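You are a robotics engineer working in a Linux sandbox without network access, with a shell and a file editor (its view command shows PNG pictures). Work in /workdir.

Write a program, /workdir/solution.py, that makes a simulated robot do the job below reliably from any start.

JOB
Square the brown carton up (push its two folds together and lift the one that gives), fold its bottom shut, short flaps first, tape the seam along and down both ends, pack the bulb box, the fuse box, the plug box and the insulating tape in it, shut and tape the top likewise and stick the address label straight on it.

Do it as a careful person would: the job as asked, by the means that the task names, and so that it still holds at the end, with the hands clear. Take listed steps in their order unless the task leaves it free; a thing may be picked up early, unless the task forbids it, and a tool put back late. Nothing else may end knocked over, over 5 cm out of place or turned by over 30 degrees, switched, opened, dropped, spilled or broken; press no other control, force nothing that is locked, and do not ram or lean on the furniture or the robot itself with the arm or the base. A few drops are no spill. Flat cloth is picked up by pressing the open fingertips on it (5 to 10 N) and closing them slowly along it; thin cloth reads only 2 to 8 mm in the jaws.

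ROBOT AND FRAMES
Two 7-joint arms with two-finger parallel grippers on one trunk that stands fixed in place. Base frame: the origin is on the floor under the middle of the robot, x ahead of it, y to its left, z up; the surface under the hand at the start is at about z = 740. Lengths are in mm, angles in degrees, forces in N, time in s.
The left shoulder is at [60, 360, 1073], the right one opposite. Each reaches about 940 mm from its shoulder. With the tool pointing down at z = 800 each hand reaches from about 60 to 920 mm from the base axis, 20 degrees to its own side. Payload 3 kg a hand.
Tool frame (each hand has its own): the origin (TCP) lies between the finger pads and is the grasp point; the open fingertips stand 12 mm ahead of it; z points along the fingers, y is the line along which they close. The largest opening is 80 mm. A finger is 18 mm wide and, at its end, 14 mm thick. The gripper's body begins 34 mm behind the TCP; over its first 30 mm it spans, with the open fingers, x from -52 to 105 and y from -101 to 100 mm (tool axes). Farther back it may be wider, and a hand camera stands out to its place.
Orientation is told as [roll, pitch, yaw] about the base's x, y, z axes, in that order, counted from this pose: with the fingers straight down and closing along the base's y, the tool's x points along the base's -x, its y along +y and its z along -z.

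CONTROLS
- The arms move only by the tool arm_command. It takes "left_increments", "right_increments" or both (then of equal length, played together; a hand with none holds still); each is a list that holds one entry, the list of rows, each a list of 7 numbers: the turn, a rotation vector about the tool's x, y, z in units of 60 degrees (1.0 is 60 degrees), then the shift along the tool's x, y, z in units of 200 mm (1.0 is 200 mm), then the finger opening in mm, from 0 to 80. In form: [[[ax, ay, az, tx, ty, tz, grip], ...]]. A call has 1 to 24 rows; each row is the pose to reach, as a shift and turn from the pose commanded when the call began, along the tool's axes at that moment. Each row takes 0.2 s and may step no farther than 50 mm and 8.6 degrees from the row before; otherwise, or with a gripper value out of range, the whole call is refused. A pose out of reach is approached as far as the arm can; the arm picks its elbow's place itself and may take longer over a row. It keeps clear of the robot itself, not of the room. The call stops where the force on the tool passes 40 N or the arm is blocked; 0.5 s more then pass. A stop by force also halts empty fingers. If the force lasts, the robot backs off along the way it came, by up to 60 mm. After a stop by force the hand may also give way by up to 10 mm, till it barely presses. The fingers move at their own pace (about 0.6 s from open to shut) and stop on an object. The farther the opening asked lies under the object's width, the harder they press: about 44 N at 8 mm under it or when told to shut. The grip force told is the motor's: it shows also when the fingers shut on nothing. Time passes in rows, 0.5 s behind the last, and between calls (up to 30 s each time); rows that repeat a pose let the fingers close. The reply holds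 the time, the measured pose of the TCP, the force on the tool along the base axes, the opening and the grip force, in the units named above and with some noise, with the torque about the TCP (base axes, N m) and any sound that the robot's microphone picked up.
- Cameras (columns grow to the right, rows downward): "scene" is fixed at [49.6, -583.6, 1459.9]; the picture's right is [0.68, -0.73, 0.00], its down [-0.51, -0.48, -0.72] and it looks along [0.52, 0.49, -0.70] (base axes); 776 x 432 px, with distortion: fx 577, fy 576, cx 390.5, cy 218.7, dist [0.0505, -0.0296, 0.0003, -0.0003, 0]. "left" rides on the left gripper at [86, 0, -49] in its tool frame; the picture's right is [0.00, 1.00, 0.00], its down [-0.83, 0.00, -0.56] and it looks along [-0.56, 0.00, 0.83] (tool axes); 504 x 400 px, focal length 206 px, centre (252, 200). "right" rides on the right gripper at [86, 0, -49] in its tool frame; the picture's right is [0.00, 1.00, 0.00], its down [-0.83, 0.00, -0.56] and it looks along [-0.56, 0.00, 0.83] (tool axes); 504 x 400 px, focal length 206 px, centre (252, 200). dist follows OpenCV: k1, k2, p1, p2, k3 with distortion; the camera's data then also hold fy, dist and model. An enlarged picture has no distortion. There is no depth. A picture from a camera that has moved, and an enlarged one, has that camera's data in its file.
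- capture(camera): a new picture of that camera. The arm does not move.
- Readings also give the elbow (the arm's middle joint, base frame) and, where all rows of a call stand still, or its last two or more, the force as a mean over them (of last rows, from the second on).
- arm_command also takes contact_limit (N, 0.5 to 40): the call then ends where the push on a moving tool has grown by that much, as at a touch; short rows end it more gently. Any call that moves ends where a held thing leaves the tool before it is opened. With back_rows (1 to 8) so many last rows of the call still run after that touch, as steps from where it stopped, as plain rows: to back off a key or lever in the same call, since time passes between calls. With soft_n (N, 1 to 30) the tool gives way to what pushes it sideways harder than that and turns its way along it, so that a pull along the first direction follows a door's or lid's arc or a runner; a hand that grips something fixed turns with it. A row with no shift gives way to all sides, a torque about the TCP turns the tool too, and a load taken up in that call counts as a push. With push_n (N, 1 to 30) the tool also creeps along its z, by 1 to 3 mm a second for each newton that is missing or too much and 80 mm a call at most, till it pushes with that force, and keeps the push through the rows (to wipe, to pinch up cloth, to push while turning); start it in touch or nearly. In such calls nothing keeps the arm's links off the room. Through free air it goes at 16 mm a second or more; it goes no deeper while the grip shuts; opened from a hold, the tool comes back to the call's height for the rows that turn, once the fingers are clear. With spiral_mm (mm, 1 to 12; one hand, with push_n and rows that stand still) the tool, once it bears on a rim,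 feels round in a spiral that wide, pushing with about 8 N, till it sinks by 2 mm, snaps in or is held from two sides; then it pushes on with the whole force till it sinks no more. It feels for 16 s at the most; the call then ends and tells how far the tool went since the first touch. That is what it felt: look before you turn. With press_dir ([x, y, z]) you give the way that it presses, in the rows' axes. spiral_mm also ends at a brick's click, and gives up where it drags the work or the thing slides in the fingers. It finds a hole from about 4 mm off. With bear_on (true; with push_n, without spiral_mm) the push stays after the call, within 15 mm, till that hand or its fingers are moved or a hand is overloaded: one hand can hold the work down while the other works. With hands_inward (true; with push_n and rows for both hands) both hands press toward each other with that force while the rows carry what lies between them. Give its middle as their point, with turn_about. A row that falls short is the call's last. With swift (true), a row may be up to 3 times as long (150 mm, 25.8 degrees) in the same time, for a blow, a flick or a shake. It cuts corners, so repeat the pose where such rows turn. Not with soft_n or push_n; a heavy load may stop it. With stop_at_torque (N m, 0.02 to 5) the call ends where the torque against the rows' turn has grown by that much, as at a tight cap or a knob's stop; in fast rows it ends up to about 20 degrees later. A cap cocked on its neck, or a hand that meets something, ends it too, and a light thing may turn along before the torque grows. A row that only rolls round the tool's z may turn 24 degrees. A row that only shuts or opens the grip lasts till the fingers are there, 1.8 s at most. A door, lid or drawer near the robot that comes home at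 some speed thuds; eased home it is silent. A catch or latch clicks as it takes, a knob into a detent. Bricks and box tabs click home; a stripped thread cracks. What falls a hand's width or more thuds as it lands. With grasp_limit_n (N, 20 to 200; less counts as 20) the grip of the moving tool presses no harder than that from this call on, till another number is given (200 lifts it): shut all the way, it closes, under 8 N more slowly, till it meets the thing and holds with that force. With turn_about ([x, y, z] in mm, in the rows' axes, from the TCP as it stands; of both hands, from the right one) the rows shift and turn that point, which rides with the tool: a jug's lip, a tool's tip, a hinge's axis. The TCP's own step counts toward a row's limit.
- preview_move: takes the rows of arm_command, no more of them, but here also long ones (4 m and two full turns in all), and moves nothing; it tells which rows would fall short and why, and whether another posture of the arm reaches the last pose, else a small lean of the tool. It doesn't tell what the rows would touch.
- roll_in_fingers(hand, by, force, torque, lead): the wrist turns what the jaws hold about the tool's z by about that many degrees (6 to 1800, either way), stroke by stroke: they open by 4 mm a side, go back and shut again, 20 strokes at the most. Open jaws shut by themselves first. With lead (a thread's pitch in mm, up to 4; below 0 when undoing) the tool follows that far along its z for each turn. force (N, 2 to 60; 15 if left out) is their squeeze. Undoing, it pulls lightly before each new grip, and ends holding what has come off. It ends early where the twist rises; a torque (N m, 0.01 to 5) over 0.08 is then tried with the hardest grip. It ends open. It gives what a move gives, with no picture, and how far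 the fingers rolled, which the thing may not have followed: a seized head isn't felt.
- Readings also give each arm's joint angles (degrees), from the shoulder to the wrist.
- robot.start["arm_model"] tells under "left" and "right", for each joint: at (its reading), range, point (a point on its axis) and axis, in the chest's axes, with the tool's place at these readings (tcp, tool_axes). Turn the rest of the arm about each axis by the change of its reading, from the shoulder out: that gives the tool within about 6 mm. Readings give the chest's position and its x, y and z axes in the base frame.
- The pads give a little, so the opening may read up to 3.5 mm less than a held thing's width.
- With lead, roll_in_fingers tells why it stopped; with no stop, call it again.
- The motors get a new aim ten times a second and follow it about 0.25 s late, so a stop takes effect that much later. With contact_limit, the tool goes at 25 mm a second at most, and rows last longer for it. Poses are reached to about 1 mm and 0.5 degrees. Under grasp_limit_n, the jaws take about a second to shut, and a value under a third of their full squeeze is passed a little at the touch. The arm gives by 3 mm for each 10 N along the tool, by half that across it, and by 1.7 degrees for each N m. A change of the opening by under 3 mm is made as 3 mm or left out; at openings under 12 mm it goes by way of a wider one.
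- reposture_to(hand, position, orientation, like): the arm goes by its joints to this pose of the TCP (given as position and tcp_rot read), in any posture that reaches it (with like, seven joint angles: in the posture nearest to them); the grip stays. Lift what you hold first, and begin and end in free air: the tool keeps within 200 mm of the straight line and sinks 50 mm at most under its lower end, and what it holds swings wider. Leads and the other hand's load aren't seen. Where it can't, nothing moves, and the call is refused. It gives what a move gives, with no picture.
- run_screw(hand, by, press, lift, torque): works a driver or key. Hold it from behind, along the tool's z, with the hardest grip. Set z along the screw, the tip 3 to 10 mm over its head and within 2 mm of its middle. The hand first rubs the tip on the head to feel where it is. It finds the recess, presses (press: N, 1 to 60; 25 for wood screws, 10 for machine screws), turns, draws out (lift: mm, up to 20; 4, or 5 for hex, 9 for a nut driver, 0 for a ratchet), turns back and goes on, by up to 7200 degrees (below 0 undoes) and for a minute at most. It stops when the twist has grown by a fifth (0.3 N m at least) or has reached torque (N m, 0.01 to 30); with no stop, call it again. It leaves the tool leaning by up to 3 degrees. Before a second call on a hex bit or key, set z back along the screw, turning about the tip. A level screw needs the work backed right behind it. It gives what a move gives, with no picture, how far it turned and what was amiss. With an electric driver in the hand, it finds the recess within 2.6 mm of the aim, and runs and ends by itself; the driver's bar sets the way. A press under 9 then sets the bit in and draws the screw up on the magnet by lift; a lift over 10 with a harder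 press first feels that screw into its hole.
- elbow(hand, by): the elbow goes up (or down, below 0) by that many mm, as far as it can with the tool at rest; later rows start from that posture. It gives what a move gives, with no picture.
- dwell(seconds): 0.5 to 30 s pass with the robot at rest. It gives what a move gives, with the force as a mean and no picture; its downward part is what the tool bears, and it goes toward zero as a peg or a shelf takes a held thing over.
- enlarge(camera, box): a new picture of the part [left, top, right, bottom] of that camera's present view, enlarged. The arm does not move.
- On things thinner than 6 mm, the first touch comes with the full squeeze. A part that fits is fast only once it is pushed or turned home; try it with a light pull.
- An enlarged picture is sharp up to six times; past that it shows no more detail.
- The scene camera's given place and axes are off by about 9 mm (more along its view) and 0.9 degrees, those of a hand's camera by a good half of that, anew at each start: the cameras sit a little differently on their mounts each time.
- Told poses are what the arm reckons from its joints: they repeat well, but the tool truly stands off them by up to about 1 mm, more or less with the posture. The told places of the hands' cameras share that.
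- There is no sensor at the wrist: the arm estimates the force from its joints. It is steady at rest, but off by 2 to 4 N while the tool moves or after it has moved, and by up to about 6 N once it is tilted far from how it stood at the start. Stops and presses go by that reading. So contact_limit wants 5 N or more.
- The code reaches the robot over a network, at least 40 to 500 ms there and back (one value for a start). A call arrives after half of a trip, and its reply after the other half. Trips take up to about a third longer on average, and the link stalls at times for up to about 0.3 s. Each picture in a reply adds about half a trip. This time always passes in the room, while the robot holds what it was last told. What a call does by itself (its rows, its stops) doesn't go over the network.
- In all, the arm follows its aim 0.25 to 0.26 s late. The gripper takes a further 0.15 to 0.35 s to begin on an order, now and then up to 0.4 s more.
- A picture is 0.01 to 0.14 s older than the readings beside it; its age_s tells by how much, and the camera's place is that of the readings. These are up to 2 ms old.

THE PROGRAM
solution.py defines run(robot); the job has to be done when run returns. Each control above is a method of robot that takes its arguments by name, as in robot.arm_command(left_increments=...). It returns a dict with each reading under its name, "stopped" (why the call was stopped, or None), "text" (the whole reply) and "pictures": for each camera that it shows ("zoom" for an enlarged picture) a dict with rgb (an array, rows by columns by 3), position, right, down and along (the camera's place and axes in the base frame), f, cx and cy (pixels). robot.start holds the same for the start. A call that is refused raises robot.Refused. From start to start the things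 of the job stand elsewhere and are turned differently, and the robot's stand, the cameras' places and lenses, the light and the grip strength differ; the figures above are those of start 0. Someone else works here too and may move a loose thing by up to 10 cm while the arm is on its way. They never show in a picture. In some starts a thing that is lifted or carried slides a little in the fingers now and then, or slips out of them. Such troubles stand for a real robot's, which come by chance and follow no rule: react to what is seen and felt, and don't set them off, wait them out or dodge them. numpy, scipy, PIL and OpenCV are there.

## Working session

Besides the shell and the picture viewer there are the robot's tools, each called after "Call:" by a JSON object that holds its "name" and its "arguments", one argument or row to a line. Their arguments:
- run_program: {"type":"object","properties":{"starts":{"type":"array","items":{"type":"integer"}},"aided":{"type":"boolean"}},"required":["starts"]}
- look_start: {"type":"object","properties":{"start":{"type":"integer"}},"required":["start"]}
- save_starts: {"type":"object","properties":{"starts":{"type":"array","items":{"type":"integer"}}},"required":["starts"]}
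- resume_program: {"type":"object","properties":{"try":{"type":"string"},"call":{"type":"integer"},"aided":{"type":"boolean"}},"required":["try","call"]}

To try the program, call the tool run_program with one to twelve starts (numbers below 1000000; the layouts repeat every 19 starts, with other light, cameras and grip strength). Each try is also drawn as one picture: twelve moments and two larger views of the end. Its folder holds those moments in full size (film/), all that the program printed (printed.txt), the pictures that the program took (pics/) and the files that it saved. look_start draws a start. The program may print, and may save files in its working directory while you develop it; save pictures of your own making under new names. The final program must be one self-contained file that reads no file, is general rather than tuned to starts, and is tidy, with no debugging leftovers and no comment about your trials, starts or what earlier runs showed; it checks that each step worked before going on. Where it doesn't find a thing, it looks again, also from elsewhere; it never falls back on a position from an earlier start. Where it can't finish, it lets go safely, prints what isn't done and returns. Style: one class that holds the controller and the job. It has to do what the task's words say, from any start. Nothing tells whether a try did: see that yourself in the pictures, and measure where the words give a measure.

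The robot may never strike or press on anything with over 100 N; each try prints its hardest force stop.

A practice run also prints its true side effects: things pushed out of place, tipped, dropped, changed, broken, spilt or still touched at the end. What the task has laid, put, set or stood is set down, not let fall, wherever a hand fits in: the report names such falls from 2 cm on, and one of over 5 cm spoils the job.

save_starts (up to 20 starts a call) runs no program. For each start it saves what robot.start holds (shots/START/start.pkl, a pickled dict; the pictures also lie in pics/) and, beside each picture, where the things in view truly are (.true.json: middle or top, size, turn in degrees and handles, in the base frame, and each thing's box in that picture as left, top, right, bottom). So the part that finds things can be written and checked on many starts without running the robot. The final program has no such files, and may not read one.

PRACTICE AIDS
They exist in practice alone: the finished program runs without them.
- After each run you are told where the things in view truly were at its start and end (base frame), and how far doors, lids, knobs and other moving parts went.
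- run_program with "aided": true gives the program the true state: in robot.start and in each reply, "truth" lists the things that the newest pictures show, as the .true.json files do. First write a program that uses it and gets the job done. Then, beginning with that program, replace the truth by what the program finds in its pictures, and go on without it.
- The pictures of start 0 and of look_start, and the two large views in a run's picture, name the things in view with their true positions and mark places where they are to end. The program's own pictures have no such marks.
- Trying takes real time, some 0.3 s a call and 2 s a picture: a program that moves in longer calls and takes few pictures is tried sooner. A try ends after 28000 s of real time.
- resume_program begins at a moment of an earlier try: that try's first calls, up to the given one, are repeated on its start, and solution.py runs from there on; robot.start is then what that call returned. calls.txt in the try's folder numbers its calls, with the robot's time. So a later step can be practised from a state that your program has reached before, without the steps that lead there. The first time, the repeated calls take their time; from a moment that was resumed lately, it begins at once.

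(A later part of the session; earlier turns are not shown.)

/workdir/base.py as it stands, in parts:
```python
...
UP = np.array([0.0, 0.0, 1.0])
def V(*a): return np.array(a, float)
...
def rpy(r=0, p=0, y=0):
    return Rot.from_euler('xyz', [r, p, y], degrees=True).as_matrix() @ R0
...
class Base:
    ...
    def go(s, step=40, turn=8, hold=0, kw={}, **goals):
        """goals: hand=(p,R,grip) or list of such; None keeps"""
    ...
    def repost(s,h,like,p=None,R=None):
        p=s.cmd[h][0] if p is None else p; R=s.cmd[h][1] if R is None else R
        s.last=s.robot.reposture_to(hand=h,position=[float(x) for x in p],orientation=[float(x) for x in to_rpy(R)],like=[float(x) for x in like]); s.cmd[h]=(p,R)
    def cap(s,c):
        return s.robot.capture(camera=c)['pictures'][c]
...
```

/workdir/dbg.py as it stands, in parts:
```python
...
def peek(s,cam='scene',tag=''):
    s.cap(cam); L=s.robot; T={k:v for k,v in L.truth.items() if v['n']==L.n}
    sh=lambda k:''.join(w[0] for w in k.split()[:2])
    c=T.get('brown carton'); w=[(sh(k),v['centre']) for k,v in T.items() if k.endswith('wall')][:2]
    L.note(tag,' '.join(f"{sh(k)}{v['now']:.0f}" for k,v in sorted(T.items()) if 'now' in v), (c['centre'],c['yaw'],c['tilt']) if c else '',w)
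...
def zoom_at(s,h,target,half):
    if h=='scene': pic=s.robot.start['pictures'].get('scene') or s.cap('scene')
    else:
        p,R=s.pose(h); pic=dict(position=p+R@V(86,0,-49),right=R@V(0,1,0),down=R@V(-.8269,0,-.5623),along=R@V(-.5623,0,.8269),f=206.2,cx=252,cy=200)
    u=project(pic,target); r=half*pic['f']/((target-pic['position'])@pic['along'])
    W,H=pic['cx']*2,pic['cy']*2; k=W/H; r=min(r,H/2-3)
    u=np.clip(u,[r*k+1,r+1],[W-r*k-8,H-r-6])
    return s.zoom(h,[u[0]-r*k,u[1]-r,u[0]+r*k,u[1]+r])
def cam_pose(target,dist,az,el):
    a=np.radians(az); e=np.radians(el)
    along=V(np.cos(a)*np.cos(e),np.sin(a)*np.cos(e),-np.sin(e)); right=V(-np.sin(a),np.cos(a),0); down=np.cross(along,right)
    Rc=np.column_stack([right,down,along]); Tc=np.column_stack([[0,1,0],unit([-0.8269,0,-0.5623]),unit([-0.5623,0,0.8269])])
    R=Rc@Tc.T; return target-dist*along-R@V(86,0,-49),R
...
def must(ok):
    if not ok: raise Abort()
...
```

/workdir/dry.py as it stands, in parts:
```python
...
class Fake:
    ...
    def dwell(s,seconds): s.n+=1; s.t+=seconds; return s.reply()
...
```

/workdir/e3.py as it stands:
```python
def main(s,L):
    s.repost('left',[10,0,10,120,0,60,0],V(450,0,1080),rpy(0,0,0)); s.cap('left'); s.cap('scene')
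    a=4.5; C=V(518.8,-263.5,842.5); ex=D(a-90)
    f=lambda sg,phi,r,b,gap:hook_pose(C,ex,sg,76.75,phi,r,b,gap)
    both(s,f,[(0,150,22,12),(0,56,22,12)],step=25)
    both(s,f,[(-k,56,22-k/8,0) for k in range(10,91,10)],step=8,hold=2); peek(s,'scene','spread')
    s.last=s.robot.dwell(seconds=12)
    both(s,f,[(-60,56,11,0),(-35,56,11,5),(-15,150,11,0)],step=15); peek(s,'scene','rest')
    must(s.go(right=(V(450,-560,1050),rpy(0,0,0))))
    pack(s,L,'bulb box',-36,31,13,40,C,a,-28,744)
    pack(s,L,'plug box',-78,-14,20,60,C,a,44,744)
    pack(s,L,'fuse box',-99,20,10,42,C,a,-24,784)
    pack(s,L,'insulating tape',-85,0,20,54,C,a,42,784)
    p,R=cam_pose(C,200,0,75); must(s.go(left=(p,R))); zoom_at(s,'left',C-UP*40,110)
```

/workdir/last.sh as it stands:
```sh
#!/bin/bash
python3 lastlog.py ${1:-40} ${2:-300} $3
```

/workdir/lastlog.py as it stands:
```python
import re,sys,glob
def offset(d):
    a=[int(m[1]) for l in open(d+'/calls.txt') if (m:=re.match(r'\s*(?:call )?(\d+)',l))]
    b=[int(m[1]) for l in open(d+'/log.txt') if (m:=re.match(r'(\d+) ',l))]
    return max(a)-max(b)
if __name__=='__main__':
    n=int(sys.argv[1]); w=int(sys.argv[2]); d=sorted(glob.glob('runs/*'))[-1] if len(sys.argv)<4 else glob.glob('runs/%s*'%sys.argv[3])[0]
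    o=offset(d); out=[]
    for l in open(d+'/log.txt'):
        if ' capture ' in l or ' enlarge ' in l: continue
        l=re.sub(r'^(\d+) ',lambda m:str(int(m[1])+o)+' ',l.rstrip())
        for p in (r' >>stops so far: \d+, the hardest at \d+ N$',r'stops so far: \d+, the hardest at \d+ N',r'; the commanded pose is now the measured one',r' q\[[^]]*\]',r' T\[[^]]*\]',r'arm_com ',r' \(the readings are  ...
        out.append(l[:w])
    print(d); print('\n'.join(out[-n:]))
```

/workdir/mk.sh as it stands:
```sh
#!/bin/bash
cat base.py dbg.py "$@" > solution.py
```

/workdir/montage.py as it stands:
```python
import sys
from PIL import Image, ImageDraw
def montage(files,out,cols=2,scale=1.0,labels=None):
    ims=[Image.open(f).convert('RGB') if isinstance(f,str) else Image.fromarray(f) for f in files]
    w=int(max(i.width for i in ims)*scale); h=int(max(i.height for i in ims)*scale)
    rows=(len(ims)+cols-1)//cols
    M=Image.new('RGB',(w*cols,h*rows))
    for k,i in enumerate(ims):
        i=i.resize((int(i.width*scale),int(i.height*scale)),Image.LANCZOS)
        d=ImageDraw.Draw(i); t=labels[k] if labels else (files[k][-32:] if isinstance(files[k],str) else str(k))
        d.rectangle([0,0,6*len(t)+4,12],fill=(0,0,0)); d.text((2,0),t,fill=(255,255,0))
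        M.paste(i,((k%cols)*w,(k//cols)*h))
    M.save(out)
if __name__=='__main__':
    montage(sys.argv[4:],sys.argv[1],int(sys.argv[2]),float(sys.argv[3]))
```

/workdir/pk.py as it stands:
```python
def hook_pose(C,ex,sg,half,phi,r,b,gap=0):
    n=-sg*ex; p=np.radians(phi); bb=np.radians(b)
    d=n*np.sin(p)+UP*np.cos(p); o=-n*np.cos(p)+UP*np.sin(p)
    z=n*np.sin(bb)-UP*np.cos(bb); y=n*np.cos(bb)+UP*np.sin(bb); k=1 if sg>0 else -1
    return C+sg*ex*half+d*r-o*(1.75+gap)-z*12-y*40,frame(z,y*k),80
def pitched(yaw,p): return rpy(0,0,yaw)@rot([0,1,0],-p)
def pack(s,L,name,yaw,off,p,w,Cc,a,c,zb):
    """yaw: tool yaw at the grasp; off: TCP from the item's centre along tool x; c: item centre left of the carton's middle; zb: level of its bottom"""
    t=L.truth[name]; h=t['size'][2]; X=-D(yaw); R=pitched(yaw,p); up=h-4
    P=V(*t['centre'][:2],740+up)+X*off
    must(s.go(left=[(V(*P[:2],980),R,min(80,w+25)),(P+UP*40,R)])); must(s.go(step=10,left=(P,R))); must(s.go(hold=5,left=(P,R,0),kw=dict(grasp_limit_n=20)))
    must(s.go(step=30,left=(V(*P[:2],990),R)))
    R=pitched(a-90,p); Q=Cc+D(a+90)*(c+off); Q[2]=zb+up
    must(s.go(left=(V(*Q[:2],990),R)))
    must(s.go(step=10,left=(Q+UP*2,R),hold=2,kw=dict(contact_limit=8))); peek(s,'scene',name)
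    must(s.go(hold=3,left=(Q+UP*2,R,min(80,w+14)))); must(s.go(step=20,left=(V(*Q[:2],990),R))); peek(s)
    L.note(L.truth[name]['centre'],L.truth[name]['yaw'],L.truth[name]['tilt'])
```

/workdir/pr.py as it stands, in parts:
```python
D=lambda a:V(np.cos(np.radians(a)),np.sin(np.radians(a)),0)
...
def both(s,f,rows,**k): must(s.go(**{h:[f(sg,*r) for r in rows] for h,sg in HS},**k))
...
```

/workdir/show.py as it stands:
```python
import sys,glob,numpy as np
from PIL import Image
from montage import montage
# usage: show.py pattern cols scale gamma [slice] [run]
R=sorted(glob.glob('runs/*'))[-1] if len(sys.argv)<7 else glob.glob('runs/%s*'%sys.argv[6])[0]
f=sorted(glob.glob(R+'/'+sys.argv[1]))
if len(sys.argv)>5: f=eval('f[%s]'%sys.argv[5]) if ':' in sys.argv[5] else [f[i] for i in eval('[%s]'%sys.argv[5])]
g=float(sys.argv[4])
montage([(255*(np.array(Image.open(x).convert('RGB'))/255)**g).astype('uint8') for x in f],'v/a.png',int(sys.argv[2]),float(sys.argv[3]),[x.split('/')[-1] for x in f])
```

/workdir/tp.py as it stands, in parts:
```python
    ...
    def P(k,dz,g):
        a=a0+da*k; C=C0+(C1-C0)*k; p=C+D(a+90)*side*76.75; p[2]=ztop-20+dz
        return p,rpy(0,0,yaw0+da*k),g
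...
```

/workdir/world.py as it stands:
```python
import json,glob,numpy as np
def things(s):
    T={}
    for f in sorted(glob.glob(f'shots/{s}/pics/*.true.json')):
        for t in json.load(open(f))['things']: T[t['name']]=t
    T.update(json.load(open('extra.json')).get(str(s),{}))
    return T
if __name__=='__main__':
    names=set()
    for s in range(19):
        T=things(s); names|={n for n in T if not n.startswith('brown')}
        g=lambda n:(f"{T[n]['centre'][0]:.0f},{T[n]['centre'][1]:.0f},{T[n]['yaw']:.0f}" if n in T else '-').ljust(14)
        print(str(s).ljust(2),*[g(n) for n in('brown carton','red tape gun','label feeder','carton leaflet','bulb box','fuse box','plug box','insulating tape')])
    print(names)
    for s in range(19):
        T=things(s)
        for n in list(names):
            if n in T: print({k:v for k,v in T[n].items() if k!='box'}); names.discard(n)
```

```bash
cd /workdir && sed -i 's/rot(\[0,1,0\],-p)/rot([0,1,0],p)/' pk.py && ./mk.sh pr.py tp.py pk.py e3.py && PAR="035:104 039:120 040:131 041:153 042:158 043:170" python3 dry.py 044 183 | tail -50; cat tp.py; cat kin.py
```

```text
1 reposture 7.592070848135411e-07 [ 20.  -3.  22. 121.   1.  62.  42.]
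13 gap 274 | l [305.  25. 776.] [ -0.  13. -36.] err 0 marg 31(j4) clear (-17, 'bulb box') q[ 30  21  20 143  -9  29  22]
15 gap 125 | l [ 519. -261.  990.] [ -0.  13. -86.] err 22 marg 11(j4) clear (197, 'bulb box') q[ 53  70  15  17 -21 104 -29]
16 gap 110 | l [ 519. -261.  782.] [  0.  13. -86.] err 19 marg 5(j4) clear (29, 'table') q[ 57  84  -6  22   0  86 -30]
18 gap 125 | l [ 519. -261.  782.] [  0.  13. -86.] err 10 marg 15(j2) clear (29, 'table') q[ 57  84  -6  22   0  86 -30]
19 gap 106 | l [ 519. -261.  990.] [  0.  13. -86.] err 26 marg 4(j4) clear (48, 'table') q[ 56  74  -7  10   0 107 -32]
21 gap 149 | l [563. 102. 816.] [  0.  20. -78.] err 449 marg 0(j2) clear (-58, 'box file') q[ 30  99  -5   6 -18 155 -60]
22 gap 449 | l [563. 102. 776.] [  0.  20. -78.] err 262 marg 0(j2) clear (-26, 'box file') q[ 33  99  -2   6 -22 151 -61]
23 gap 414 | l [563. 102. 776.] [  0.  20. -78.] err 241 marg 0(j2) clear (-19, 'label feeder') q[ 36  99   0   6 -27 149 -64]
24 gap 402 | l [563. 102. 990.] [  0.  20. -78.] err 370 marg 0(j2) clear (8, 'label feeder') q[ 37  99  -1   6 -41 161 -78]
25 gap 129 | l [ 516. -234.  990.] [ -0.  20. -86.] err 416 marg 0(j2) clear (27, 'box file') q[ 57  74 -11  10   0 112 -34]
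26 gap 109 | l [ 516. -234.  782.] [ -0.  20. -86.] err 24 marg 4(j4) clear (29, 'table') q[ 59  74 -10  41  -1  83 -31]
28 gap 130 | l [ 516. -234.  782.] [ -0.  20. -86.] err 15 marg 25(j2) clear (29, 'table') q[ 59  74 -10  41  -1  83 -31]
29 gap 108 | l [ 516. -234.  990.] [ -0.  20. -86.] err 19 marg 5(j4) clear (48, 'table') q[ 59  64 -12  28   0 105 -34]
33 gap 427 | l [398. 125. 760.] [ -0.  10. -99.] err 0 marg 26(j4) clear (-17, 'fuse box') q[ 55  23 -17 148  -8  15 -52]
35 gap 131 | l [ 519. -267.  990.] [  0.  10. -85.] err 16 marg 14(j4) clear (158, 'box file') q[ 58  69 -11  20   5 100 -32]
36 gap 109 | l [ 519. -267.  806.] [  0.  10. -85.] err 14 marg 10(j4) clear (53, 'table') q[ 57  78  -5  29   0  81 -30]
38 gap 118 | l [ 519. -267.  806.] [  0.  10. -85.] err 4 marg 18(j4) clear (53, 'table') q[ 57  78  -5  29   0  81 -30]
39 gap 109 | l [ 519. -267.  990.] [  0.  10. -85.] err 15 marg 8(j4) clear (71, 'table') q[ 57  64  -6  28   0  96 -32]
42 gap 345 | l [430.  17. 755.] [  0.  20. -85.] err 0 marg 50(j4) clear (-8, 'bulb box') q[ 57  34 -11 122 -10  41 -30]
43 gap 345 | l [430.  17. 755.] [  0.  20. -85.] err 0 marg 52(j4) clear (-16, 'insulating tape') q[ 57  34 -11 122 -10  41 -30]
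45 gap 129 | l [ 516. -222.  990.] [  0.  20. -86.] err 9 marg 17(j4) clear (153, 'box file') q[ 57  67 -10  23  -2 107 -34]
46 gap 113 | l [ 516. -222.  801.] [  0.  20. -86.] err 14 marg 5(j4) clear (48, 'table') q[ 58  74  -9  37  -1  86 -31]
49 gap 113 | l [ 516. -222.  990.] [  0.  20. -86.] err 15 marg 5(j4) clear (67, 'table') q[ 57  73 -12  11   0 113 -34]
51 gap 138 | l [ 532. -263.  961.] [ 0. 19. -0.] err 45 marg 5(j4) clear (201, 'label feeder') q[ 47  76  15  11   0 105  52]
dry ok 52 calls 111 s
def gun_pose(Pr,T,th,g=0):
    t=np.radians(th); u=-UP*np.cos(t)+T*np.sin(t); v=-T*np.cos(t)-UP*np.sin(t)
    return Pr-194.2*u+36.5*v,np.column_stack([-u,v,np.cross(-u,v)]),0
def lean_pose(P,az,beta,grip):
    """fingertips' low edge at P, hand leaning toward az, camera on the low side"""
    n=-D(az); b=np.radians(beta); R=frame_zx(n*np.sin(b)-UP*np.cos(b),-n*np.cos(b)-UP*np.sin(b))
    return P-R@V(9,0,12),R,grip
def pinch_yaw(s,h,C0,a0,side,C1,da,ztop,yaw0):
    """side: +1 pinch the flap on the ey side"""
    def P(k,dz,g):
        a=a0+da*k; C=C0+(C1-C0)*k; p=C+D(a+90)*side*76.75; p[2]=ztop-20+dz
        return p,rpy(0,0,yaw0+da*k),g
    must(s.go(**{h:[P(0,70,40)]})); must(s.go(step=20,**{h:P(0,0,40)})); must(s.go(hold=4,**{h:P(0,0,0)}))
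    must(s.go(step=12,turn=4,**{h:[P(k,2,0) for k in np.arange(11)/10]+[P(1,0,0)]}))
    must(s.go(hold=3,**{h:P(1,0,40)})); must(s.go(step=25,**{h:P(1,70,40)}))
def fetch_gun(s,c,yaw):
    R=rpy(0,0,yaw); p=c-55*D(yaw)-18*D(yaw+90)
    must(s.go(right=[(V(*p[:2],1080),R,60),(p+UP*60,R)])); must(s.go(step=15,right=(p,R))); must(s.go(right=(p,R,0),hold=5))
    must(s.go(step=25,right=(p+UP*330,R)))
def press_pose(top,T,s,z,al,th,N):
    """roller on the point s along / z above the top's middle, surface normal al degrees from up toward T"""
    a=np.radians(al); n=UP*np.cos(a)+T*np.sin(a); P=top+T*s+UP*z+12*n
    e=unit(P-gun_pose(P,T,th)[0]); d=N*(0.4*(n@e)*e+2.0*(n-(n@e)*e))
    return gun_pose(P-d,T,th)
def return_gun(s,c,yaw):
    R=rpy(0,0,yaw); p=c-55*D(yaw)-18*D(yaw+90)
    must(s.go(right=[(p+UP*300,R),(p+UP*30,R)])); must(s.go(step=5,right=(p,R),hold=2)); must(s.go(right=(p,R,60),hold=3)); must(s.go(step=25,right=(p+UP*250,R)))
def flip90(s,C0,a0,C1,a1,w,ext,t0=55,b=55,H=73.5,lift=10):
    """top goes toward the robot; w: contact from the centre (ahead, up) at the start"""
    t=np.radians(t0); off=(w[0]*np.cos(t)-w[1]*np.sin(t),w[0]*np.sin(t)+w[1]*np.cos(t))
    f=lambda sg,C,a,half,t:pad_pose(C,D(a-90),sg,half,b,t,off)
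    both(s,f,[(C0+UP*80,a0,100,t0),(C0,a0,95,t0)],step=30)
    both(s,f,[(C0,a0,H,t0)],step=4,hold=2)
    rows=[(C0+UP*lift,a0,H,t0)]
    for k in np.arange(1,19)/18:
        t=np.radians(90*k); C=C0+(C1-C0)*k
        C[2]=740+ext[0]*np.cos(t)+ext[1]*np.sin(t)+lift; rows.append((C,a0+(a1-a0)*k,H,t0-90*k))
    both(s,f,rows[:10],step=20,turn=5); peek(s,'scene','air')
    both(s,f,rows[10:],step=20,turn=5); peek(s,'scene','air')
    both(s,f,[(C1,a1,H,t0-90)],step=4,hold=1)
    both(s,f,[(C1,a1,92,t0-90)],step=5)
    both(s,f,[(C1+UP*40-D(a1)*30,a1,100,t0-90),(C1+UP*130+D(a1)*20,a1,130,t0-60)],step=30)
import numpy as np, pickle, re, glob
from base import *
def rodr(a,t):
    K=np.array([[0,-a[2],a[1]],[a[2],0,-a[0]],[-a[1],a[0],0]]); return np.eye(3)+np.sin(t)*K+(1-np.cos(t))*K@K
class Arm:
    def __init__(s,start,h):
        m=start['arm_model'][h]; A=np.array(start['chest axes']).T; o=V(*start['chest position'])
        s.at=V(*m['at']); s.ax=np.array([unit(A@a) for a in m['axis']]); s.pt=np.array([o+A@p for p in m['point']])
        s.tcp=o+A@m['tcp']; s.R=A@np.array(m['tool_axes']).T; s.lo,s.hi=np.array(m['range']).T
    def fk(s,q):
        R=np.eye(3); t=np.zeros(3); ax=[];pt=[]
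        for i in range(7):
            ax.append(R@s.ax[i]); pt.append(R@s.pt[i]+t)
            Ri=rodr(s.ax[i],np.radians(q[i]-s.at[i])); t=t+R@(s.pt[i]-Ri@s.pt[i]); R=R@Ri
        return R@s.tcp+t,R@s.R,np.array(ax),np.array(pt)
    def ik(s,p,R,q,it=40,avoid=1.0):
        q=q.copy()
        for k in range(it):
            P,Q,ax,pt=s.fk(q)
            e=np.r_[(p-P)/300,Rot.from_matrix(R@Q.T).as_rotvec()]
            J=np.vstack([np.cross(ax,P-pt).T/300,ax.T])
            Ji=J.T@np.linalg.inv(J@J.T+1e-4*np.eye(6))
            g=np.exp(-(q-s.lo)/12)-np.exp(-(s.hi-q)/12)
            dq=Ji@e+(np.eye(7)-Ji@J)@g*avoid*(k<it-5)
            dq*=min(1,0.3/(np.abs(dq).max()+1e-9))
            q=np.clip(q+np.degrees(dq),s.lo,s.hi)
            if np.linalg.norm(e)<1e-3 and np.abs(dq).max()<2e-3: break
        P,Q,ax,pt=s.fk(q)
        return q,np.linalg.norm(p-P)+3*np.degrees(Rot.from_matrix(R@Q.T).magnitude())
    def margin(s,q): return np.minimum(q-s.lo,s.hi-q)
    def track(s,poses,q=None,avoid=0.3):
        q=s.at.copy() if q is None else q; out=[]
        p0,Ra=s.fk(q)[:2]
        for p,R,*_ in poses:
            rv=Rot.from_matrix(Ra.T@R).as_rotvec(); n=int(max(np.linalg.norm(p-p0)/60,np.linalg.norm(rv)/0.25))+1
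            for i in range(1,n+1): q,e=s.ik(p0+(p-p0)*i/n,Ra@Rot.from_rotvec(rv*i/n).as_matrix(),q,it=14 if i<n else 30,avoid=avoid)
            out.append((q,e)); p0,Ra=p,R
        return out
ST=pickle.load(open('shots/15/start.pkl','rb')); ARM={h:Arm(ST,h) for h in('left','right')}
def report(h,poses,q=None):
    for (q,e),P in zip(ARM[h].track(poses,q),poses):
        pt=ARM[h].fk(q)[3]
        print(h[0],P[0].round(),to_rpy(P[1]).round(),'q',q.round().astype(int),'err %.0f'%e,'marg %.0f'%ARM[h].margin(q).min(),'elbow',pt[3].round(),'wrist',pt[5].round())
from world import things
def hand_spheres(g):
    S=[]
    for k in(-1,1):
        S+=[(0,k*(g/2+6),3,10),(0,k*(g/2+16),-24,12),(0,k*92,-46,15),(0,k*70,-130,26)]
    S+=[(0,y,z,22) for y in(-82,-41,0,41,82) for z in(-55,-82)]
    S+=[(-42,0,-62,24),(92,0,-65,22),(55,0,-82,10),(0,0,-130,48),(0,0,-185,52),(0,0,-240,52)]
    return np.array(S,float)
def boxdist(P,b):
    c,half,R=b; d=np.abs((P-c)@R)-half
    return np.linalg.norm(np.maximum(d,0),axis=-1)+np.minimum(d.max(-1),0)
def obstacles(T):
    O={'table':(V(600,0,640),V(1000,1000,100),np.eye(3))}
    for n,t in T.items():
        if n.startswith(('brown','address')) or 'size' not in t: continue
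        R=rot(UP,t['yaw']); c=V(*t['centre'])
        if n=='red tape gun':
            O['roll']=(c+R@V(35,7,0),V(50,50,29),R); O['handle']=(c+R@V(-94,-18,0),V(62,12,16),R); O['nose']=(c+R@V(120,-40,0),V(34,24,29),R)
        elif n=='carton leaflet':
            Rt=R@rot([1,0,0],-28); O['leaflet']=(c+R@V(0,-22,0),V(210,4,150),Rt)
        else: O[n]=(c,V(*t['size'])/2,R)
    return O
def clearance(h,p,R,g,q,O):
    S=hand_spheres(g); P=p+S[:,:3]@R.T; r=S[:,3]
    if q is not None:
        pt=ARM[h].fk(q)[3]; P=np.vstack([P,pt[5],pt[5]*.7+pt[3]*.3,pt[5]*.35+pt[3]*.65,pt[3]]); r=np.r_[r,70,60,60,70]
    out=[]
    for n,b in O.items():
        d=boxdist(P,b)-r; out.append((round(d.min()),n,int(d.argmin())))
    return sorted(out)[:2]
def arm_spheres(h,q,g=60):
    p,R,ax,pt=ARM[h].fk(q); S=hand_spheres(g); P=[p+S[:,:3]@R.T]; r=[S[:,3]]
    t=np.linspace(0,1,6)[:,None]
    P+=[pt[5]*t+pt[3]*(1-t),pt[0]*t+pt[2]*(1-t),pt[0]-UP*333*t]; r+=[np.full(6,62),np.full(6,70),np.full(6,75)]
    return np.vstack(P),np.concatenate(r)
def armgap(ql,qr):
    a,ra=arm_spheres('left',ql); b,rb=arm_spheres('right',qr)
    return (np.linalg.norm(a[:,None]-b[None],axis=-1)-ra[:,None]-rb[None]).min()
def check(seqs,O,q0={},tags=None):
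    res={h:ARM[h].track(P,q0.get(h),avoid=0.5) for h,P in seqs.items()}
    for i in range(len(next(iter(seqs.values())))):
        line=f'{tags[i] if tags else i}: '
        for h in seqs:
            q,e=res[h][i]; p,R,g=seqs[h][i]
            line+=f"{h[0]} q{q.round().astype(int)} e{e:.0f} m{ARM[h].margin(q).min():.0f} {clearance(h,p,R,g,q,O)} | "
        if len(seqs)==2: line+='gap %.0f'%armgap(res['left'][i][0],res['right'][i][0])
        print(line)
```

```bash
cd /workdir && sed -i 's/left=/right=/g' pk.py && cat > e3.py <<'E'
def main(s,L):
    s.repost('left',[10,0,10,120,0,60,0],V(450,0,1080),rpy(0,0,0)); s.cap('left'); s.cap('scene')
    a=4.5; C=V(518.8,-263.5,842.5); ex=D(a-90)
    f=lambda sg,phi,r,b,gap:hook_pose(C,ex,sg,76.75,phi,r,b,gap)
    both(s,f,[(0,150,22,12),(0,56,22,12)],step=25)
    both(s,f,[(-k,56,22-k/8,0) for k in range(10,91,10)],step=8,hold=2); peek(s,'scene','spread')
    s.last=s.robot.dwell(seconds=12)
    both(s,f,[(-60,56,11,0),(-35,56,11,5),(-15,150,11,0)],step=15); peek(s,'scene','rest')
    must(s.go(left=(V(400,520,1100),rpy(0,0,0))))
    pack(s,L,'bulb box',-36,31,13,40,C,a,-28,744)
    pack(s,L,'plug box',12,-14,20,52,C,a,44,744)
    pack(s,L,'fuse box',81,20,10,42,C,a,-24,784)
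    pack(s,L,'insulating tape',30,0,20,54,C,a,42,784)
    p,R=cam_pose(C,200,0,75); must(s.go(right=(p,R))); zoom_at(s,'right',C-UP*40,110)
E
./mk.sh pr.py tp.py pk.py e3.py && PAR="035:104 039:120 040:131 041:153 042:158 043:170" python3 dry.py 044 183 | tail -50; python3 -c "
from world import things
T=things(15)
for n,t in T.items(): print(n,{k:v for k,v in t.items() if k in('centre','size','yaw')})
"
```

```text
1 reposture 7.592070848135411e-07 [ 20.  -3.  22. 121.   1.  62.  42.]
13 gap 247 | r [305.  25. 776.] [  0.  13. -36.] err 0 marg 30(j4) clear (-17, 'bulb box') q[ 34  24  21 143  18  15  72]
22 gap 336 | r [574. 119. 776.] [ 0. 20. 12.] err 0 marg 36(j2) clear (-10, 'label feeder') q[32 63 14 63 -3 73 30]
23 gap 346 | r [574. 119. 776.] [ 0. 20. 12.] err 0 marg 36(j2) clear (-17, 'plug box') q[32 63 13 63 -3 73 30]
34 gap 259 | r [392.  85. 760.] [ 0. 10. 81.] err 0 marg 58(j4) clear (-17, 'fuse box') q[ 40  37  13 116 -21  38 -12]
43 gap 334 | r [430.  17. 755.] [ 0. 20. 30.] err 0 marg 59(j4) clear (1, 'insulating tape') q[ 34  38  10 114  -2  48  15]
44 gap 334 | r [430.  17. 755.] [ 0. 20. 30.] err 0 marg 60(j4) clear (-16, 'insulating tape') q[ 34  38  10 114  -2  48  15]
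dry ok 53 calls 124 s
brown carton {'centre': [427.0, -180.0, 742.0], 'size': [220.0, 101.0, 4.0], 'yaw': -83.0}
bulb box {'centre': [330.0, 7.0, 760.0], 'size': [85.0, 40.0, 40.0], 'yaw': -36.0}
brown carton inside {'size': [208.0, 138.0], 'yaw': -83.0}
fuse box {'centre': [395.0, 105.0, 752.0], 'size': [66.0, 42.0, 24.0], 'yaw': -99.0}
plug box {'centre': [560.0, 116.0, 760.0], 'size': [60.0, 52.0, 40.0], 'yaw': -168.0}
insulating tape {'centre': [430.0, 17.0, 749.0], 'size': [54.0, 53.0, 19.0], 'yaw': 88.0}
address label {'centre': [575.0, -6.0, 815.0], 'size': [76.0, 114.0, 0.0], 'yaw': -111.0}
label feeder {'centre': [599.0, -15.0, 777.0], 'size': [120.0, 118.0, 75.0], 'yaw': -111.0}
brown carton back top flap {'centre': [533.0, -319.0, 751.0]}
brown carton back wall {'centre': [445.0, -329.0, 751.0]}
box file {'centre': [813.0, 65.0, 890.0], 'size': [60.0, 240.0, 300.0], 'yaw': -88.0}
brown carton right top flap {'centre': [533.0, -354.0, 744.0]}
brown carton right wall {'centre': [449.0, -364.0, 744.0]}
brown carton back bottom flap {'centre': [356.0, -340.0, 751.0]}
brown carton right bottom flap {'centre': [364.0, -374.0, 744.0]}
brown carton front top flap {'centre': [515.0, -170.0, 742.0]}
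carton leaflet {'centre': [809, -280, 873], 'size': [420.0, 193.0, 265.0], 'yaw': -92}
red tape gun {'centre': [517, -577, 769], 'size': [307.0, 125.0, 58.0], 'yaw': 11}
```

```bash
cd /workdir && sed -i "s/'plug box',12,-14,20,52/'plug box',102,-14,20,60/" e3.py && ./mk.sh pr.py tp.py pk.py e3.py && PAR="035:104 039:120 040:131 041:153 042:158 043:170" python3 dry.py 044 183 | tail -50
```

```text
1 reposture 7.592070848135411e-07 [ 20.  -3.  22. 121.   1.  62.  42.]
13 gap 247 | r [305.  25. 776.] [  0.  13. -36.] err 0 marg 30(j4) clear (-17, 'bulb box') q[ 34  24  21 143  18  15  72]
21 gap 183 | r [557. 130. 914.] [ -0.  20. 102.] err 506 marg 0(j2) clear (72, 'box file') q[-88 -99  69  74  86 105 119]
22 gap 169 | r [557. 130. 816.] [ -0.  20. 102.] err 562 marg 0(j2) clear (27, 'plug box') q[-86 -99  77  74  84  96 119]
23 gap 159 | r [557. 130. 776.] [ -0.  20. 102.] err 577 marg 0(j2) clear (6, 'plug box') q[-85 -99  82  72  82  91 119]
24 gap 157 | r [557. 130. 776.] [ -0.  20. 102.] err 579 marg 0(j2) clear (-17, 'plug box') q[-88 -99  82  68  81  93 119]
25 gap 171 | r [557. 130. 990.] [ -0.  20. 102.] err 546 marg 0(j2) clear (10, 'plug box') q[-93 -96  65  67  85 112 119]
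26 gap 201 | r [ 516. -234.  990.] [ -0.  20. -86.] err 434 marg 0(j2) clear (73, 'box file') q[-77 -45  78 135  66  78  52]
35 gap 227 | r [392.  85. 760.] [ 0. 10. 81.] err 0 marg 36(j3) clear (-17, 'fuse box') q[-74 -56 127 113  53  52 -58]
44 gap 285 | r [430.  17. 755.] [ 0. 20. 30.] err 0 marg 36(j3) clear (1, 'insulating tape') q[-87 -56 128 110  53  66 -19]
45 gap 284 | r [430.  17. 755.] [ 0. 20. 30.] err 0 marg 36(j3) clear (-16, 'insulating tape') q[-86 -56 127 110  54  67 -19]
dry ok 54 calls 128 s
```

Call:
{"name": "resume_program", "arguments": {
  "try": "044_start15",
  "call": 183,
  "aided": true
}}

```text
start 15: the program ran to its end; ended at 587 s after 22 calls; force stops 0; side effects: none; picture: runs/046_start15/film.png
truly, at the start (base frame, mm): brown carton middle [427.0, -180.0, 742.0], turned -83.0 degrees; bulb box middle [330.0, 7.0, 760.0], turned -36.0 degrees; brown carton inside top [383.0, -186.0, 818.0], turned -83.0 degrees; fuse box middle [395.0, 105.0, 752.0], turned -99.0 degrees; plug box middle [560.0, 116.0, 760.0], turned -168.0 degrees; insulating tape middle [430.0, 17.0, 749.0], turned 88.0 degrees; address label middle [575.0, -6.0, 815.0], turned -111.0 degrees; label feeder middle [599.0, -15.0, 777.0], turned -111.0 degrees; brown carton back top flap middle [533.0, -319.0, 751.0], turned to 0.0 degrees (shut 90.0, open 0.0); brown carton back wall middle [445.0, -329.0, 751.0], turned to 178.0 degrees (shut 90.0, open 0.0); box file middle [813.0, 65.0, 890.0], turned -88.0 degrees; brown carton right top flap middle [533.0, -354.0, 744.0], turned to -0.0 degrees (shut 90.0, open 0.0); brown carton right wall middle [449.0, -364.0, 744.0], turned to 2.0 degrees (shut 90.0, open 0.0); brown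 carton back bottom flap middle [356.0, -340.0, 751.0], turned to 0.0 degrees (shut 90.0, open 0.0); brown carton right bottom flap middle [364.0, -374.0, 744.0], turned to -0.0 degrees (shut 90.0, open 0.0); brown carton front top flap middle [515.0, -170.0, 742.0], turned to 0.0 degrees (shut 90.0, open 0.0)
truly, at the end (base frame, mm): brown carton middle [511.0, -186.0, 792.0], turned 4.0 degrees; bulb box middle [522.0, -291.0, 764.0], turned -86.0 degrees; brown carton inside top [517.0, -262.0, 748.0], turned 4.0 degrees; fuse box middle [395.0, 105.0, 752.0], turned -99.0 degrees; plug box middle [560.0, 116.0, 760.0], turned -168.0 degrees; insulating tape middle [430.0, 17.0, 749.0], turned 88.0 degrees; address label middle [575.0, -6.0, 815.0], turned -111.0 degrees; brown carton front top flap middle [509.0, -156.0, 867.0], turned to -51.1 degrees (shut 90.0, open 0.0); brown carton right top flap middle [630.0, -254.0, 877.0], turned to 1.3 degrees (shut 90.0, open 0.0); brown carton left top flap middle [406.0, -270.0, 877.0], turned to -1.2 degrees (shut 90.0, open 0.0); label feeder middle [599.0, -15.0, 777.0], turned -111.0 degrees; brown carton right wall middle [630.0, -254.0, 792.0], turned to 88.5 degrees (shut 90.0, open 0.0); brown carton front bottom flap middle [514.0, -224.0, 742.0], turned to 90.3 degrees (shut 90.0, open 0.0); brown carton back top flap middle [528.0, -369.0, 867.0], turned to -52.0 degrees (shut 90.0, open 0.0); brown carton left wall middle [407.0, -270.0, 792.0], turned to 88.5 degrees (shut 90.0, open 0.0); brown carton right bottom flap middle [592.0, -258.0, 746.0], turned to 90.0 degrees (shut 90.0, open 0.0)
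truly, parts that move: brown carton back top flap turns from 90 (shut) to 0 (open) degrees: 0 at the start, -88.5 to 0.8 on the way, -52 at the end; brown carton back wall turns from 90 (shut) to 0 (open) degrees: 178 at the start, 91.5 to 178 on the way, 91.5 at the end; brown carton right top flap turns from 90 (shut) to 0 (open) degrees: -0 at the start, -0 to 1.3 on the way, 1.3 at the end; brown carton right wall turns from 90 (shut) to 0 (open) degrees: 2 at the start, 2 to 88.5 on the way, 88.5 at the end; brown carton back bottom flap turns from 90 (shut) to 0 (open) degrees: 0 at the start, 0 to 90.3 on the way, 90.3 at the end; brown carton right bottom flap turns from 90 (shut) to 0 (open) degrees: -0 at the start, -0 to 90 on the way, 90 at the end; brown carton front top flap turns from 90 (shut) to 0 (open) degrees: 0 at the start, -87.1 to 0.6 on the way, -51.1 at the end; brown carton left top flap turns from 90 (shut) to 0 (open) degrees: -1.2 at the start, -1.2 to -1.2 on the way, -1.2 at the end
```

```bash
cd /workdir && ./last.sh 20 260
```

```text
runs/046_start15
188 t534.6   |l [505.4 -90.0 851.5] [-11.4 0.0 4.5] F[-0.1 0.4 6.6] w80.1 g1 |r [533.5 -435.6 850.5] [11.5 -0.3 4.8] F[-3.3 0.5 5.7] w80.1 g0
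# spread bb90 bt-88 bw92 fb90 ft-87 lt-1 rt1 ([512.0, -186.0, 792.0], 4.0, 90) [('bw', [526.0, -339.0, 792.0])]
190 dwell t547.5 {'seconds': 12}  |l [505.4 -89.9 851.1] [-11.4 0.1 4.5] F[0.0 0.2 5.7] w80.1 g1 |r [533.6 -435.6 850.2] [11.4 -0.3 4.9] F[-2.9 0.4 5.1] w80.1 g0
191 t550.3   |l [506.6 -108.3 991.5] [-11.0 0.2 4.5] F[-0.5 0.9 -1.5] w79.8 g0 |r [531.4 -418.0 991.6] [11.1 -0.2 4.7] F[0.1 0.1 1.0] w80.1 g0
# rest bt-52 bw92 fb90 ft-51 lt-1 lw88 rt1 ([511.0, -186.0, 792.0], 4.0, 90) [('bw', [526.0, -339.0, 792.0]), ('lw', [407.0, -270.0, 792.0])]
193 t555.3   |l [400.4 519.4 1099.8] [0.0 0.0 0.0] F[-0.5 0.9 0.4] w79.8 g0
194 t559.7   |r [303.3 26.5 817.5] [0.4 13.1 -35.7] F[-0.4 -1.6 1.6] w65.0 g0
195 t561.1   |r [304.5 25.9 777.2] [0.4 13.0 -35.7] F[-0.4 -0.7 1.3] w65.0 g0
196 t563.9 {'grasp_limit_n': 20}  |r [303.9 26.3 777.1] [0.4 13.0 -35.7] F[-1.2 -0.4 0.6] w38.5 g19
197 t566.2   |r [303.6 24.7 992.0] [0.4 13.0 -35.7] F[0.0 0.1 0.0] w38.5 g19
198 t569.4   |r [518.1 -259.9 990.7] [0.3 13.3 -85.3] F[-1.1 -0.6 1.5] w38.5 g18
199 t579.4 {'contact_limit': 8}  |r [518.6 -257.9 782.9] [0.3 13.4 -85.3] F[-0.5 -1.1 2.3] w38.5 g18
# bulb box bb90 bt-52 bw92 fb90 ft-51 lb90 lw88 rb90 rw88 ([511.0, -186.0, 792.0], 4.0, 90) [('bw', [526.0, -339.0, 792.0]), ('lw', [407.0, -270.0, 792.0])]
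201 t581.5   |r [519.8 -258.3 782.8] [0.3 13.4 -85.3] F[-1.2 -1.6 2.4] w53.6 g0
202 t584.3   |r [518.7 -259.2 990.5] [0.3 13.3 -85.3] F[-0.4 -0.2 1.5] w53.6 g0
#  bb90 bt-52 bw92 fb90 ft-51 lt-1 lw88 rt1 rw88 ([511.0, -186.0, 792.0], 4.0, 90) [('bw', [526.0, -339.0, 792.0]), ('lw', [407.0, -270.0, 792.0])]
# [522.0, -291.0, 764.0] -86.0 0
204 t587.1   |r [531.1 -131.1 987.9] [2.8 14.9 -141.5] F[-0.1 -0.5 0.9] w79.6 g0 >>right hand out of reach, approached as far as the arm can: row 8 (row 8: joint 7 at its end (1 is at the shoulder); short by 13.0 mm and 6.0 degrees) / 
# ABORT
#  bt-52 fb90 ft-51 lt-1 lw88 rb90 rt1 rw88 ([511.0, -186.0, 792.0], 4.0, 90) [('lw', [407.0, -270.0, 792.0]), ('rw', [630.0, -254.0, 792.0])]
```

View /workdir/runs/046_start15/film.png

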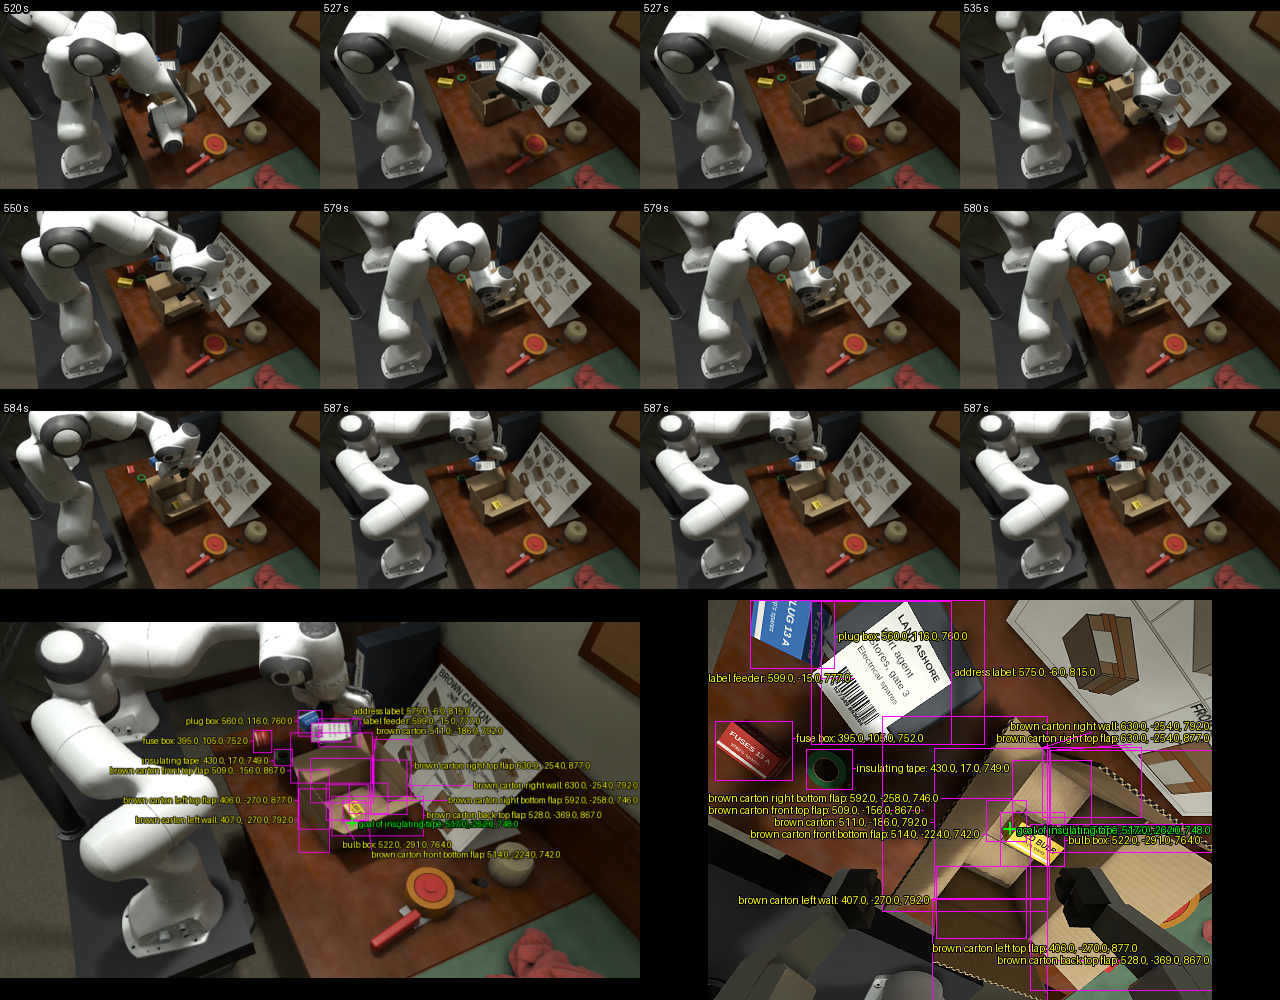

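```bash
cd /workdir && python3 - <<'E'
s=open('pk.py').read()
s=s.replace("    must(s.go(right=[(V(*P[:2],980)","    must(s.go(right=(V(500,-100,990),rpy(0,0,10))))\n    must(s.go(right=[(V(*P[:2],980)")
s=s.replace("    R=pitched(a-90,p); Q=","    must(s.go(right=(V(500,-100,990),pitched(10,p))))\n    R=pitched(a-90,p); Q=")
open('pk.py','w').write(s)
E
cat > e3.py <<'E'
def main(s,L):
    a=4.5; C=V(518.8,-263.5,842.5); ex=D(a-90)
    s.cap('right')
    pack(s,L,'plug box',102,-14,20,60,C,a,44,744)
    pack(s,L,'fuse box',81,20,10,42,C,a,-24,784)
    pack(s,L,'insulating tape',30,0,20,54,C,a,42,784)
    p,R=cam_pose(C,200,0,75); must(s.go(right=(p,R))); zoom_at(s,'right',C-UP*40,110)
E
./mk.sh pr.py tp.py pk.py e3.py && PAR="035:104 039:120 040:131 041:153 042:158 043:170 044:183" python3 dry.py 046 203 | tail -50
```

```text
5 gap 228 | r [557. 130. 776.] [  0.  20. 102.] err 0 marg 37(j2) clear (-17, 'plug box') q[ 28  62  31  72 -46  71 -32]
17 gap 259 | r [392.  85. 760.] [ 0. 10. 81.] err 0 marg 59(j4) clear (-17, 'fuse box') q[ 27  40  27 115 -34  42  -3]
28 gap 334 | r [430.  17. 755.] [-0. 20. 30.] err 0 marg 59(j4) clear (1, 'insulating tape') q[ 30  38  15 114  -6  48  18]
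29 gap 334 | r [430.  17. 755.] [-0. 20. 30.] err 0 marg 60(j4) clear (-16, 'insulating tape') q[ 30  38  15 114  -6  48  18]
dry ok 39 calls 81 s
```

Call:
{"name": "resume_program", "arguments": {
  "try": "046_start15",
  "call": 203,
  "aided": true
}}

```text
start 15: the program ran to its end; ended at 685 s after 39 calls; force stops 0; side effects: none; picture: runs/047_start15/film.png
truly, at the start (base frame, mm): brown carton middle [427.0, -180.0, 742.0], turned -83.0 degrees; bulb box middle [330.0, 7.0, 760.0], turned -36.0 degrees; brown carton inside top [383.0, -186.0, 818.0], turned -83.0 degrees; fuse box middle [395.0, 105.0, 752.0], turned -99.0 degrees; plug box middle [560.0, 116.0, 760.0], turned -168.0 degrees; insulating tape middle [430.0, 17.0, 749.0], turned 88.0 degrees; address label middle [575.0, -6.0, 815.0], turned -111.0 degrees; label feeder middle [599.0, -15.0, 777.0], turned -111.0 degrees; brown carton back top flap middle [533.0, -319.0, 751.0], turned to 0.0 degrees (shut 90.0, open 0.0); brown carton back wall middle [445.0, -329.0, 751.0], turned to 178.0 degrees (shut 90.0, open 0.0); box file middle [813.0, 65.0, 890.0], turned -88.0 degrees; brown carton right top flap middle [533.0, -354.0, 744.0], turned to -0.0 degrees (shut 90.0, open 0.0); brown carton right wall middle [449.0, -364.0, 744.0], turned to 2.0 degrees (shut 90.0, open 0.0); brown carton back bottom flap middle [356.0, -340.0, 751.0], turned to 0.0 degrees (shut 90.0, open 0.0); brown carton right bottom flap middle [364.0, -374.0, 744.0], turned to -0.0 degrees (shut 90.0, open 0.0); brown carton front top flap middle [515.0, -170.0, 742.0], turned to 0.0 degrees (shut 90.0, open 0.0)
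truly, at the end (base frame, mm): brown carton middle [511.0, -185.0, 792.0], turned 4.0 degrees; bulb box middle [522.0, -290.0, 764.0], turned -86.0 degrees; fuse box middle [521.0, -288.0, 796.0], turned 94.0 degrees; plug box middle [515.0, -220.0, 764.0], turned 5.0 degrees; insulating tape middle [515.0, -223.0, 793.0], turned -28.0 degrees; address label middle [575.0, -6.0, 815.0], turned -111.0 degrees; brown carton right top flap middle [630.0, -253.0, 877.0], turned to 1.3 degrees (shut 90.0, open 0.0); brown carton back top flap middle [529.0, -368.0, 867.0], turned to -51.9 degrees (shut 90.0, open 0.0); brown carton front top flap middle [509.0, -155.0, 867.0], turned to -51.1 degrees (shut 90.0, open 0.0); brown carton left top flap middle [407.0, -270.0, 877.0], turned to -1.2 degrees (shut 90.0, open 0.0); brown carton back wall middle [527.0, -338.0, 792.0], turned to 91.5 degrees (shut 90.0, open 0.0); brown carton right wall middle [631.0, -253.0, 792.0], turned to 88.5 degrees (shut 90.0, open 0.0); brown carton left wall middle [408.0, -270.0, 792.0], turned to 88.5 degrees (shut 90.0, open 0.0); brown carton back bottom flap middle [524.0, -300.0, 742.0], turned to 90.3 degrees (shut 90.0, open 0.0); brown carton front bottom flap middle [514.0, -223.0, 742.0], turned to 90.2 degrees (shut 90.0, open 0.0); brown carton right bottom flap middle [593.0, -257.0, 746.0], turned to 90.0 degrees (shut 90.0, open 0.0)
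truly, parts that move: brown carton back top flap turns from 90 (shut) to 0 (open) degrees: 0 at the start, -88.5 to 0.8 on the way, -51.9 at the end; brown carton back wall turns from 90 (shut) to 0 (open) degrees: 178 at the start, 91.5 to 178 on the way, 91.5 at the end; brown carton right top flap turns from 90 (shut) to 0 (open) degrees: -0 at the start, -0 to 1.3 on the way, 1.3 at the end; brown carton right wall turns from 90 (shut) to 0 (open) degrees: 2 at the start, 2 to 88.5 on the way, 88.5 at the end; brown carton back bottom flap turns from 90 (shut) to 0 (open) degrees: 0 at the start, 0 to 90.3 on the way, 90.3 at the end; brown carton right bottom flap turns from 90 (shut) to 0 (open) degrees: -0 at the start, -0 to 90 on the way, 90 at the end; brown carton front top flap turns from 90 (shut) to 0 (open) degrees: 0 at the start, -87.1 to 0.6 on the way, -51.1 at the end; brown carton left top flap turns from 90 (shut) to 0 (open) degrees: -1.2 at the start, -1.2 to -1.2 on the way, -1.2 at the end
```

```bash
cd /workdir && ./last.sh 3 200; python3 show.py 'pics/*zoom.png' 1 1.5 0.8
```

```text
runs/047_start15
#  bt-52 bw92 fb90 ft-51 lb90 lt-1 lw88 rb90 rt1 rw88 ([511.0, -185.0, 792.0], 4.0, 90) [('bw', [527.0, -338.0, 792.0]), ('lw', [408.0, -270.0, 792.0])]
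# [515.0, -223.0, 793.0] -28.0 0
241 t684.6   |r [532.2 -263.1 961.3] [0.2 19.3 0.3] F[-0.4 -0.1 2.0] w68.1 g0
```

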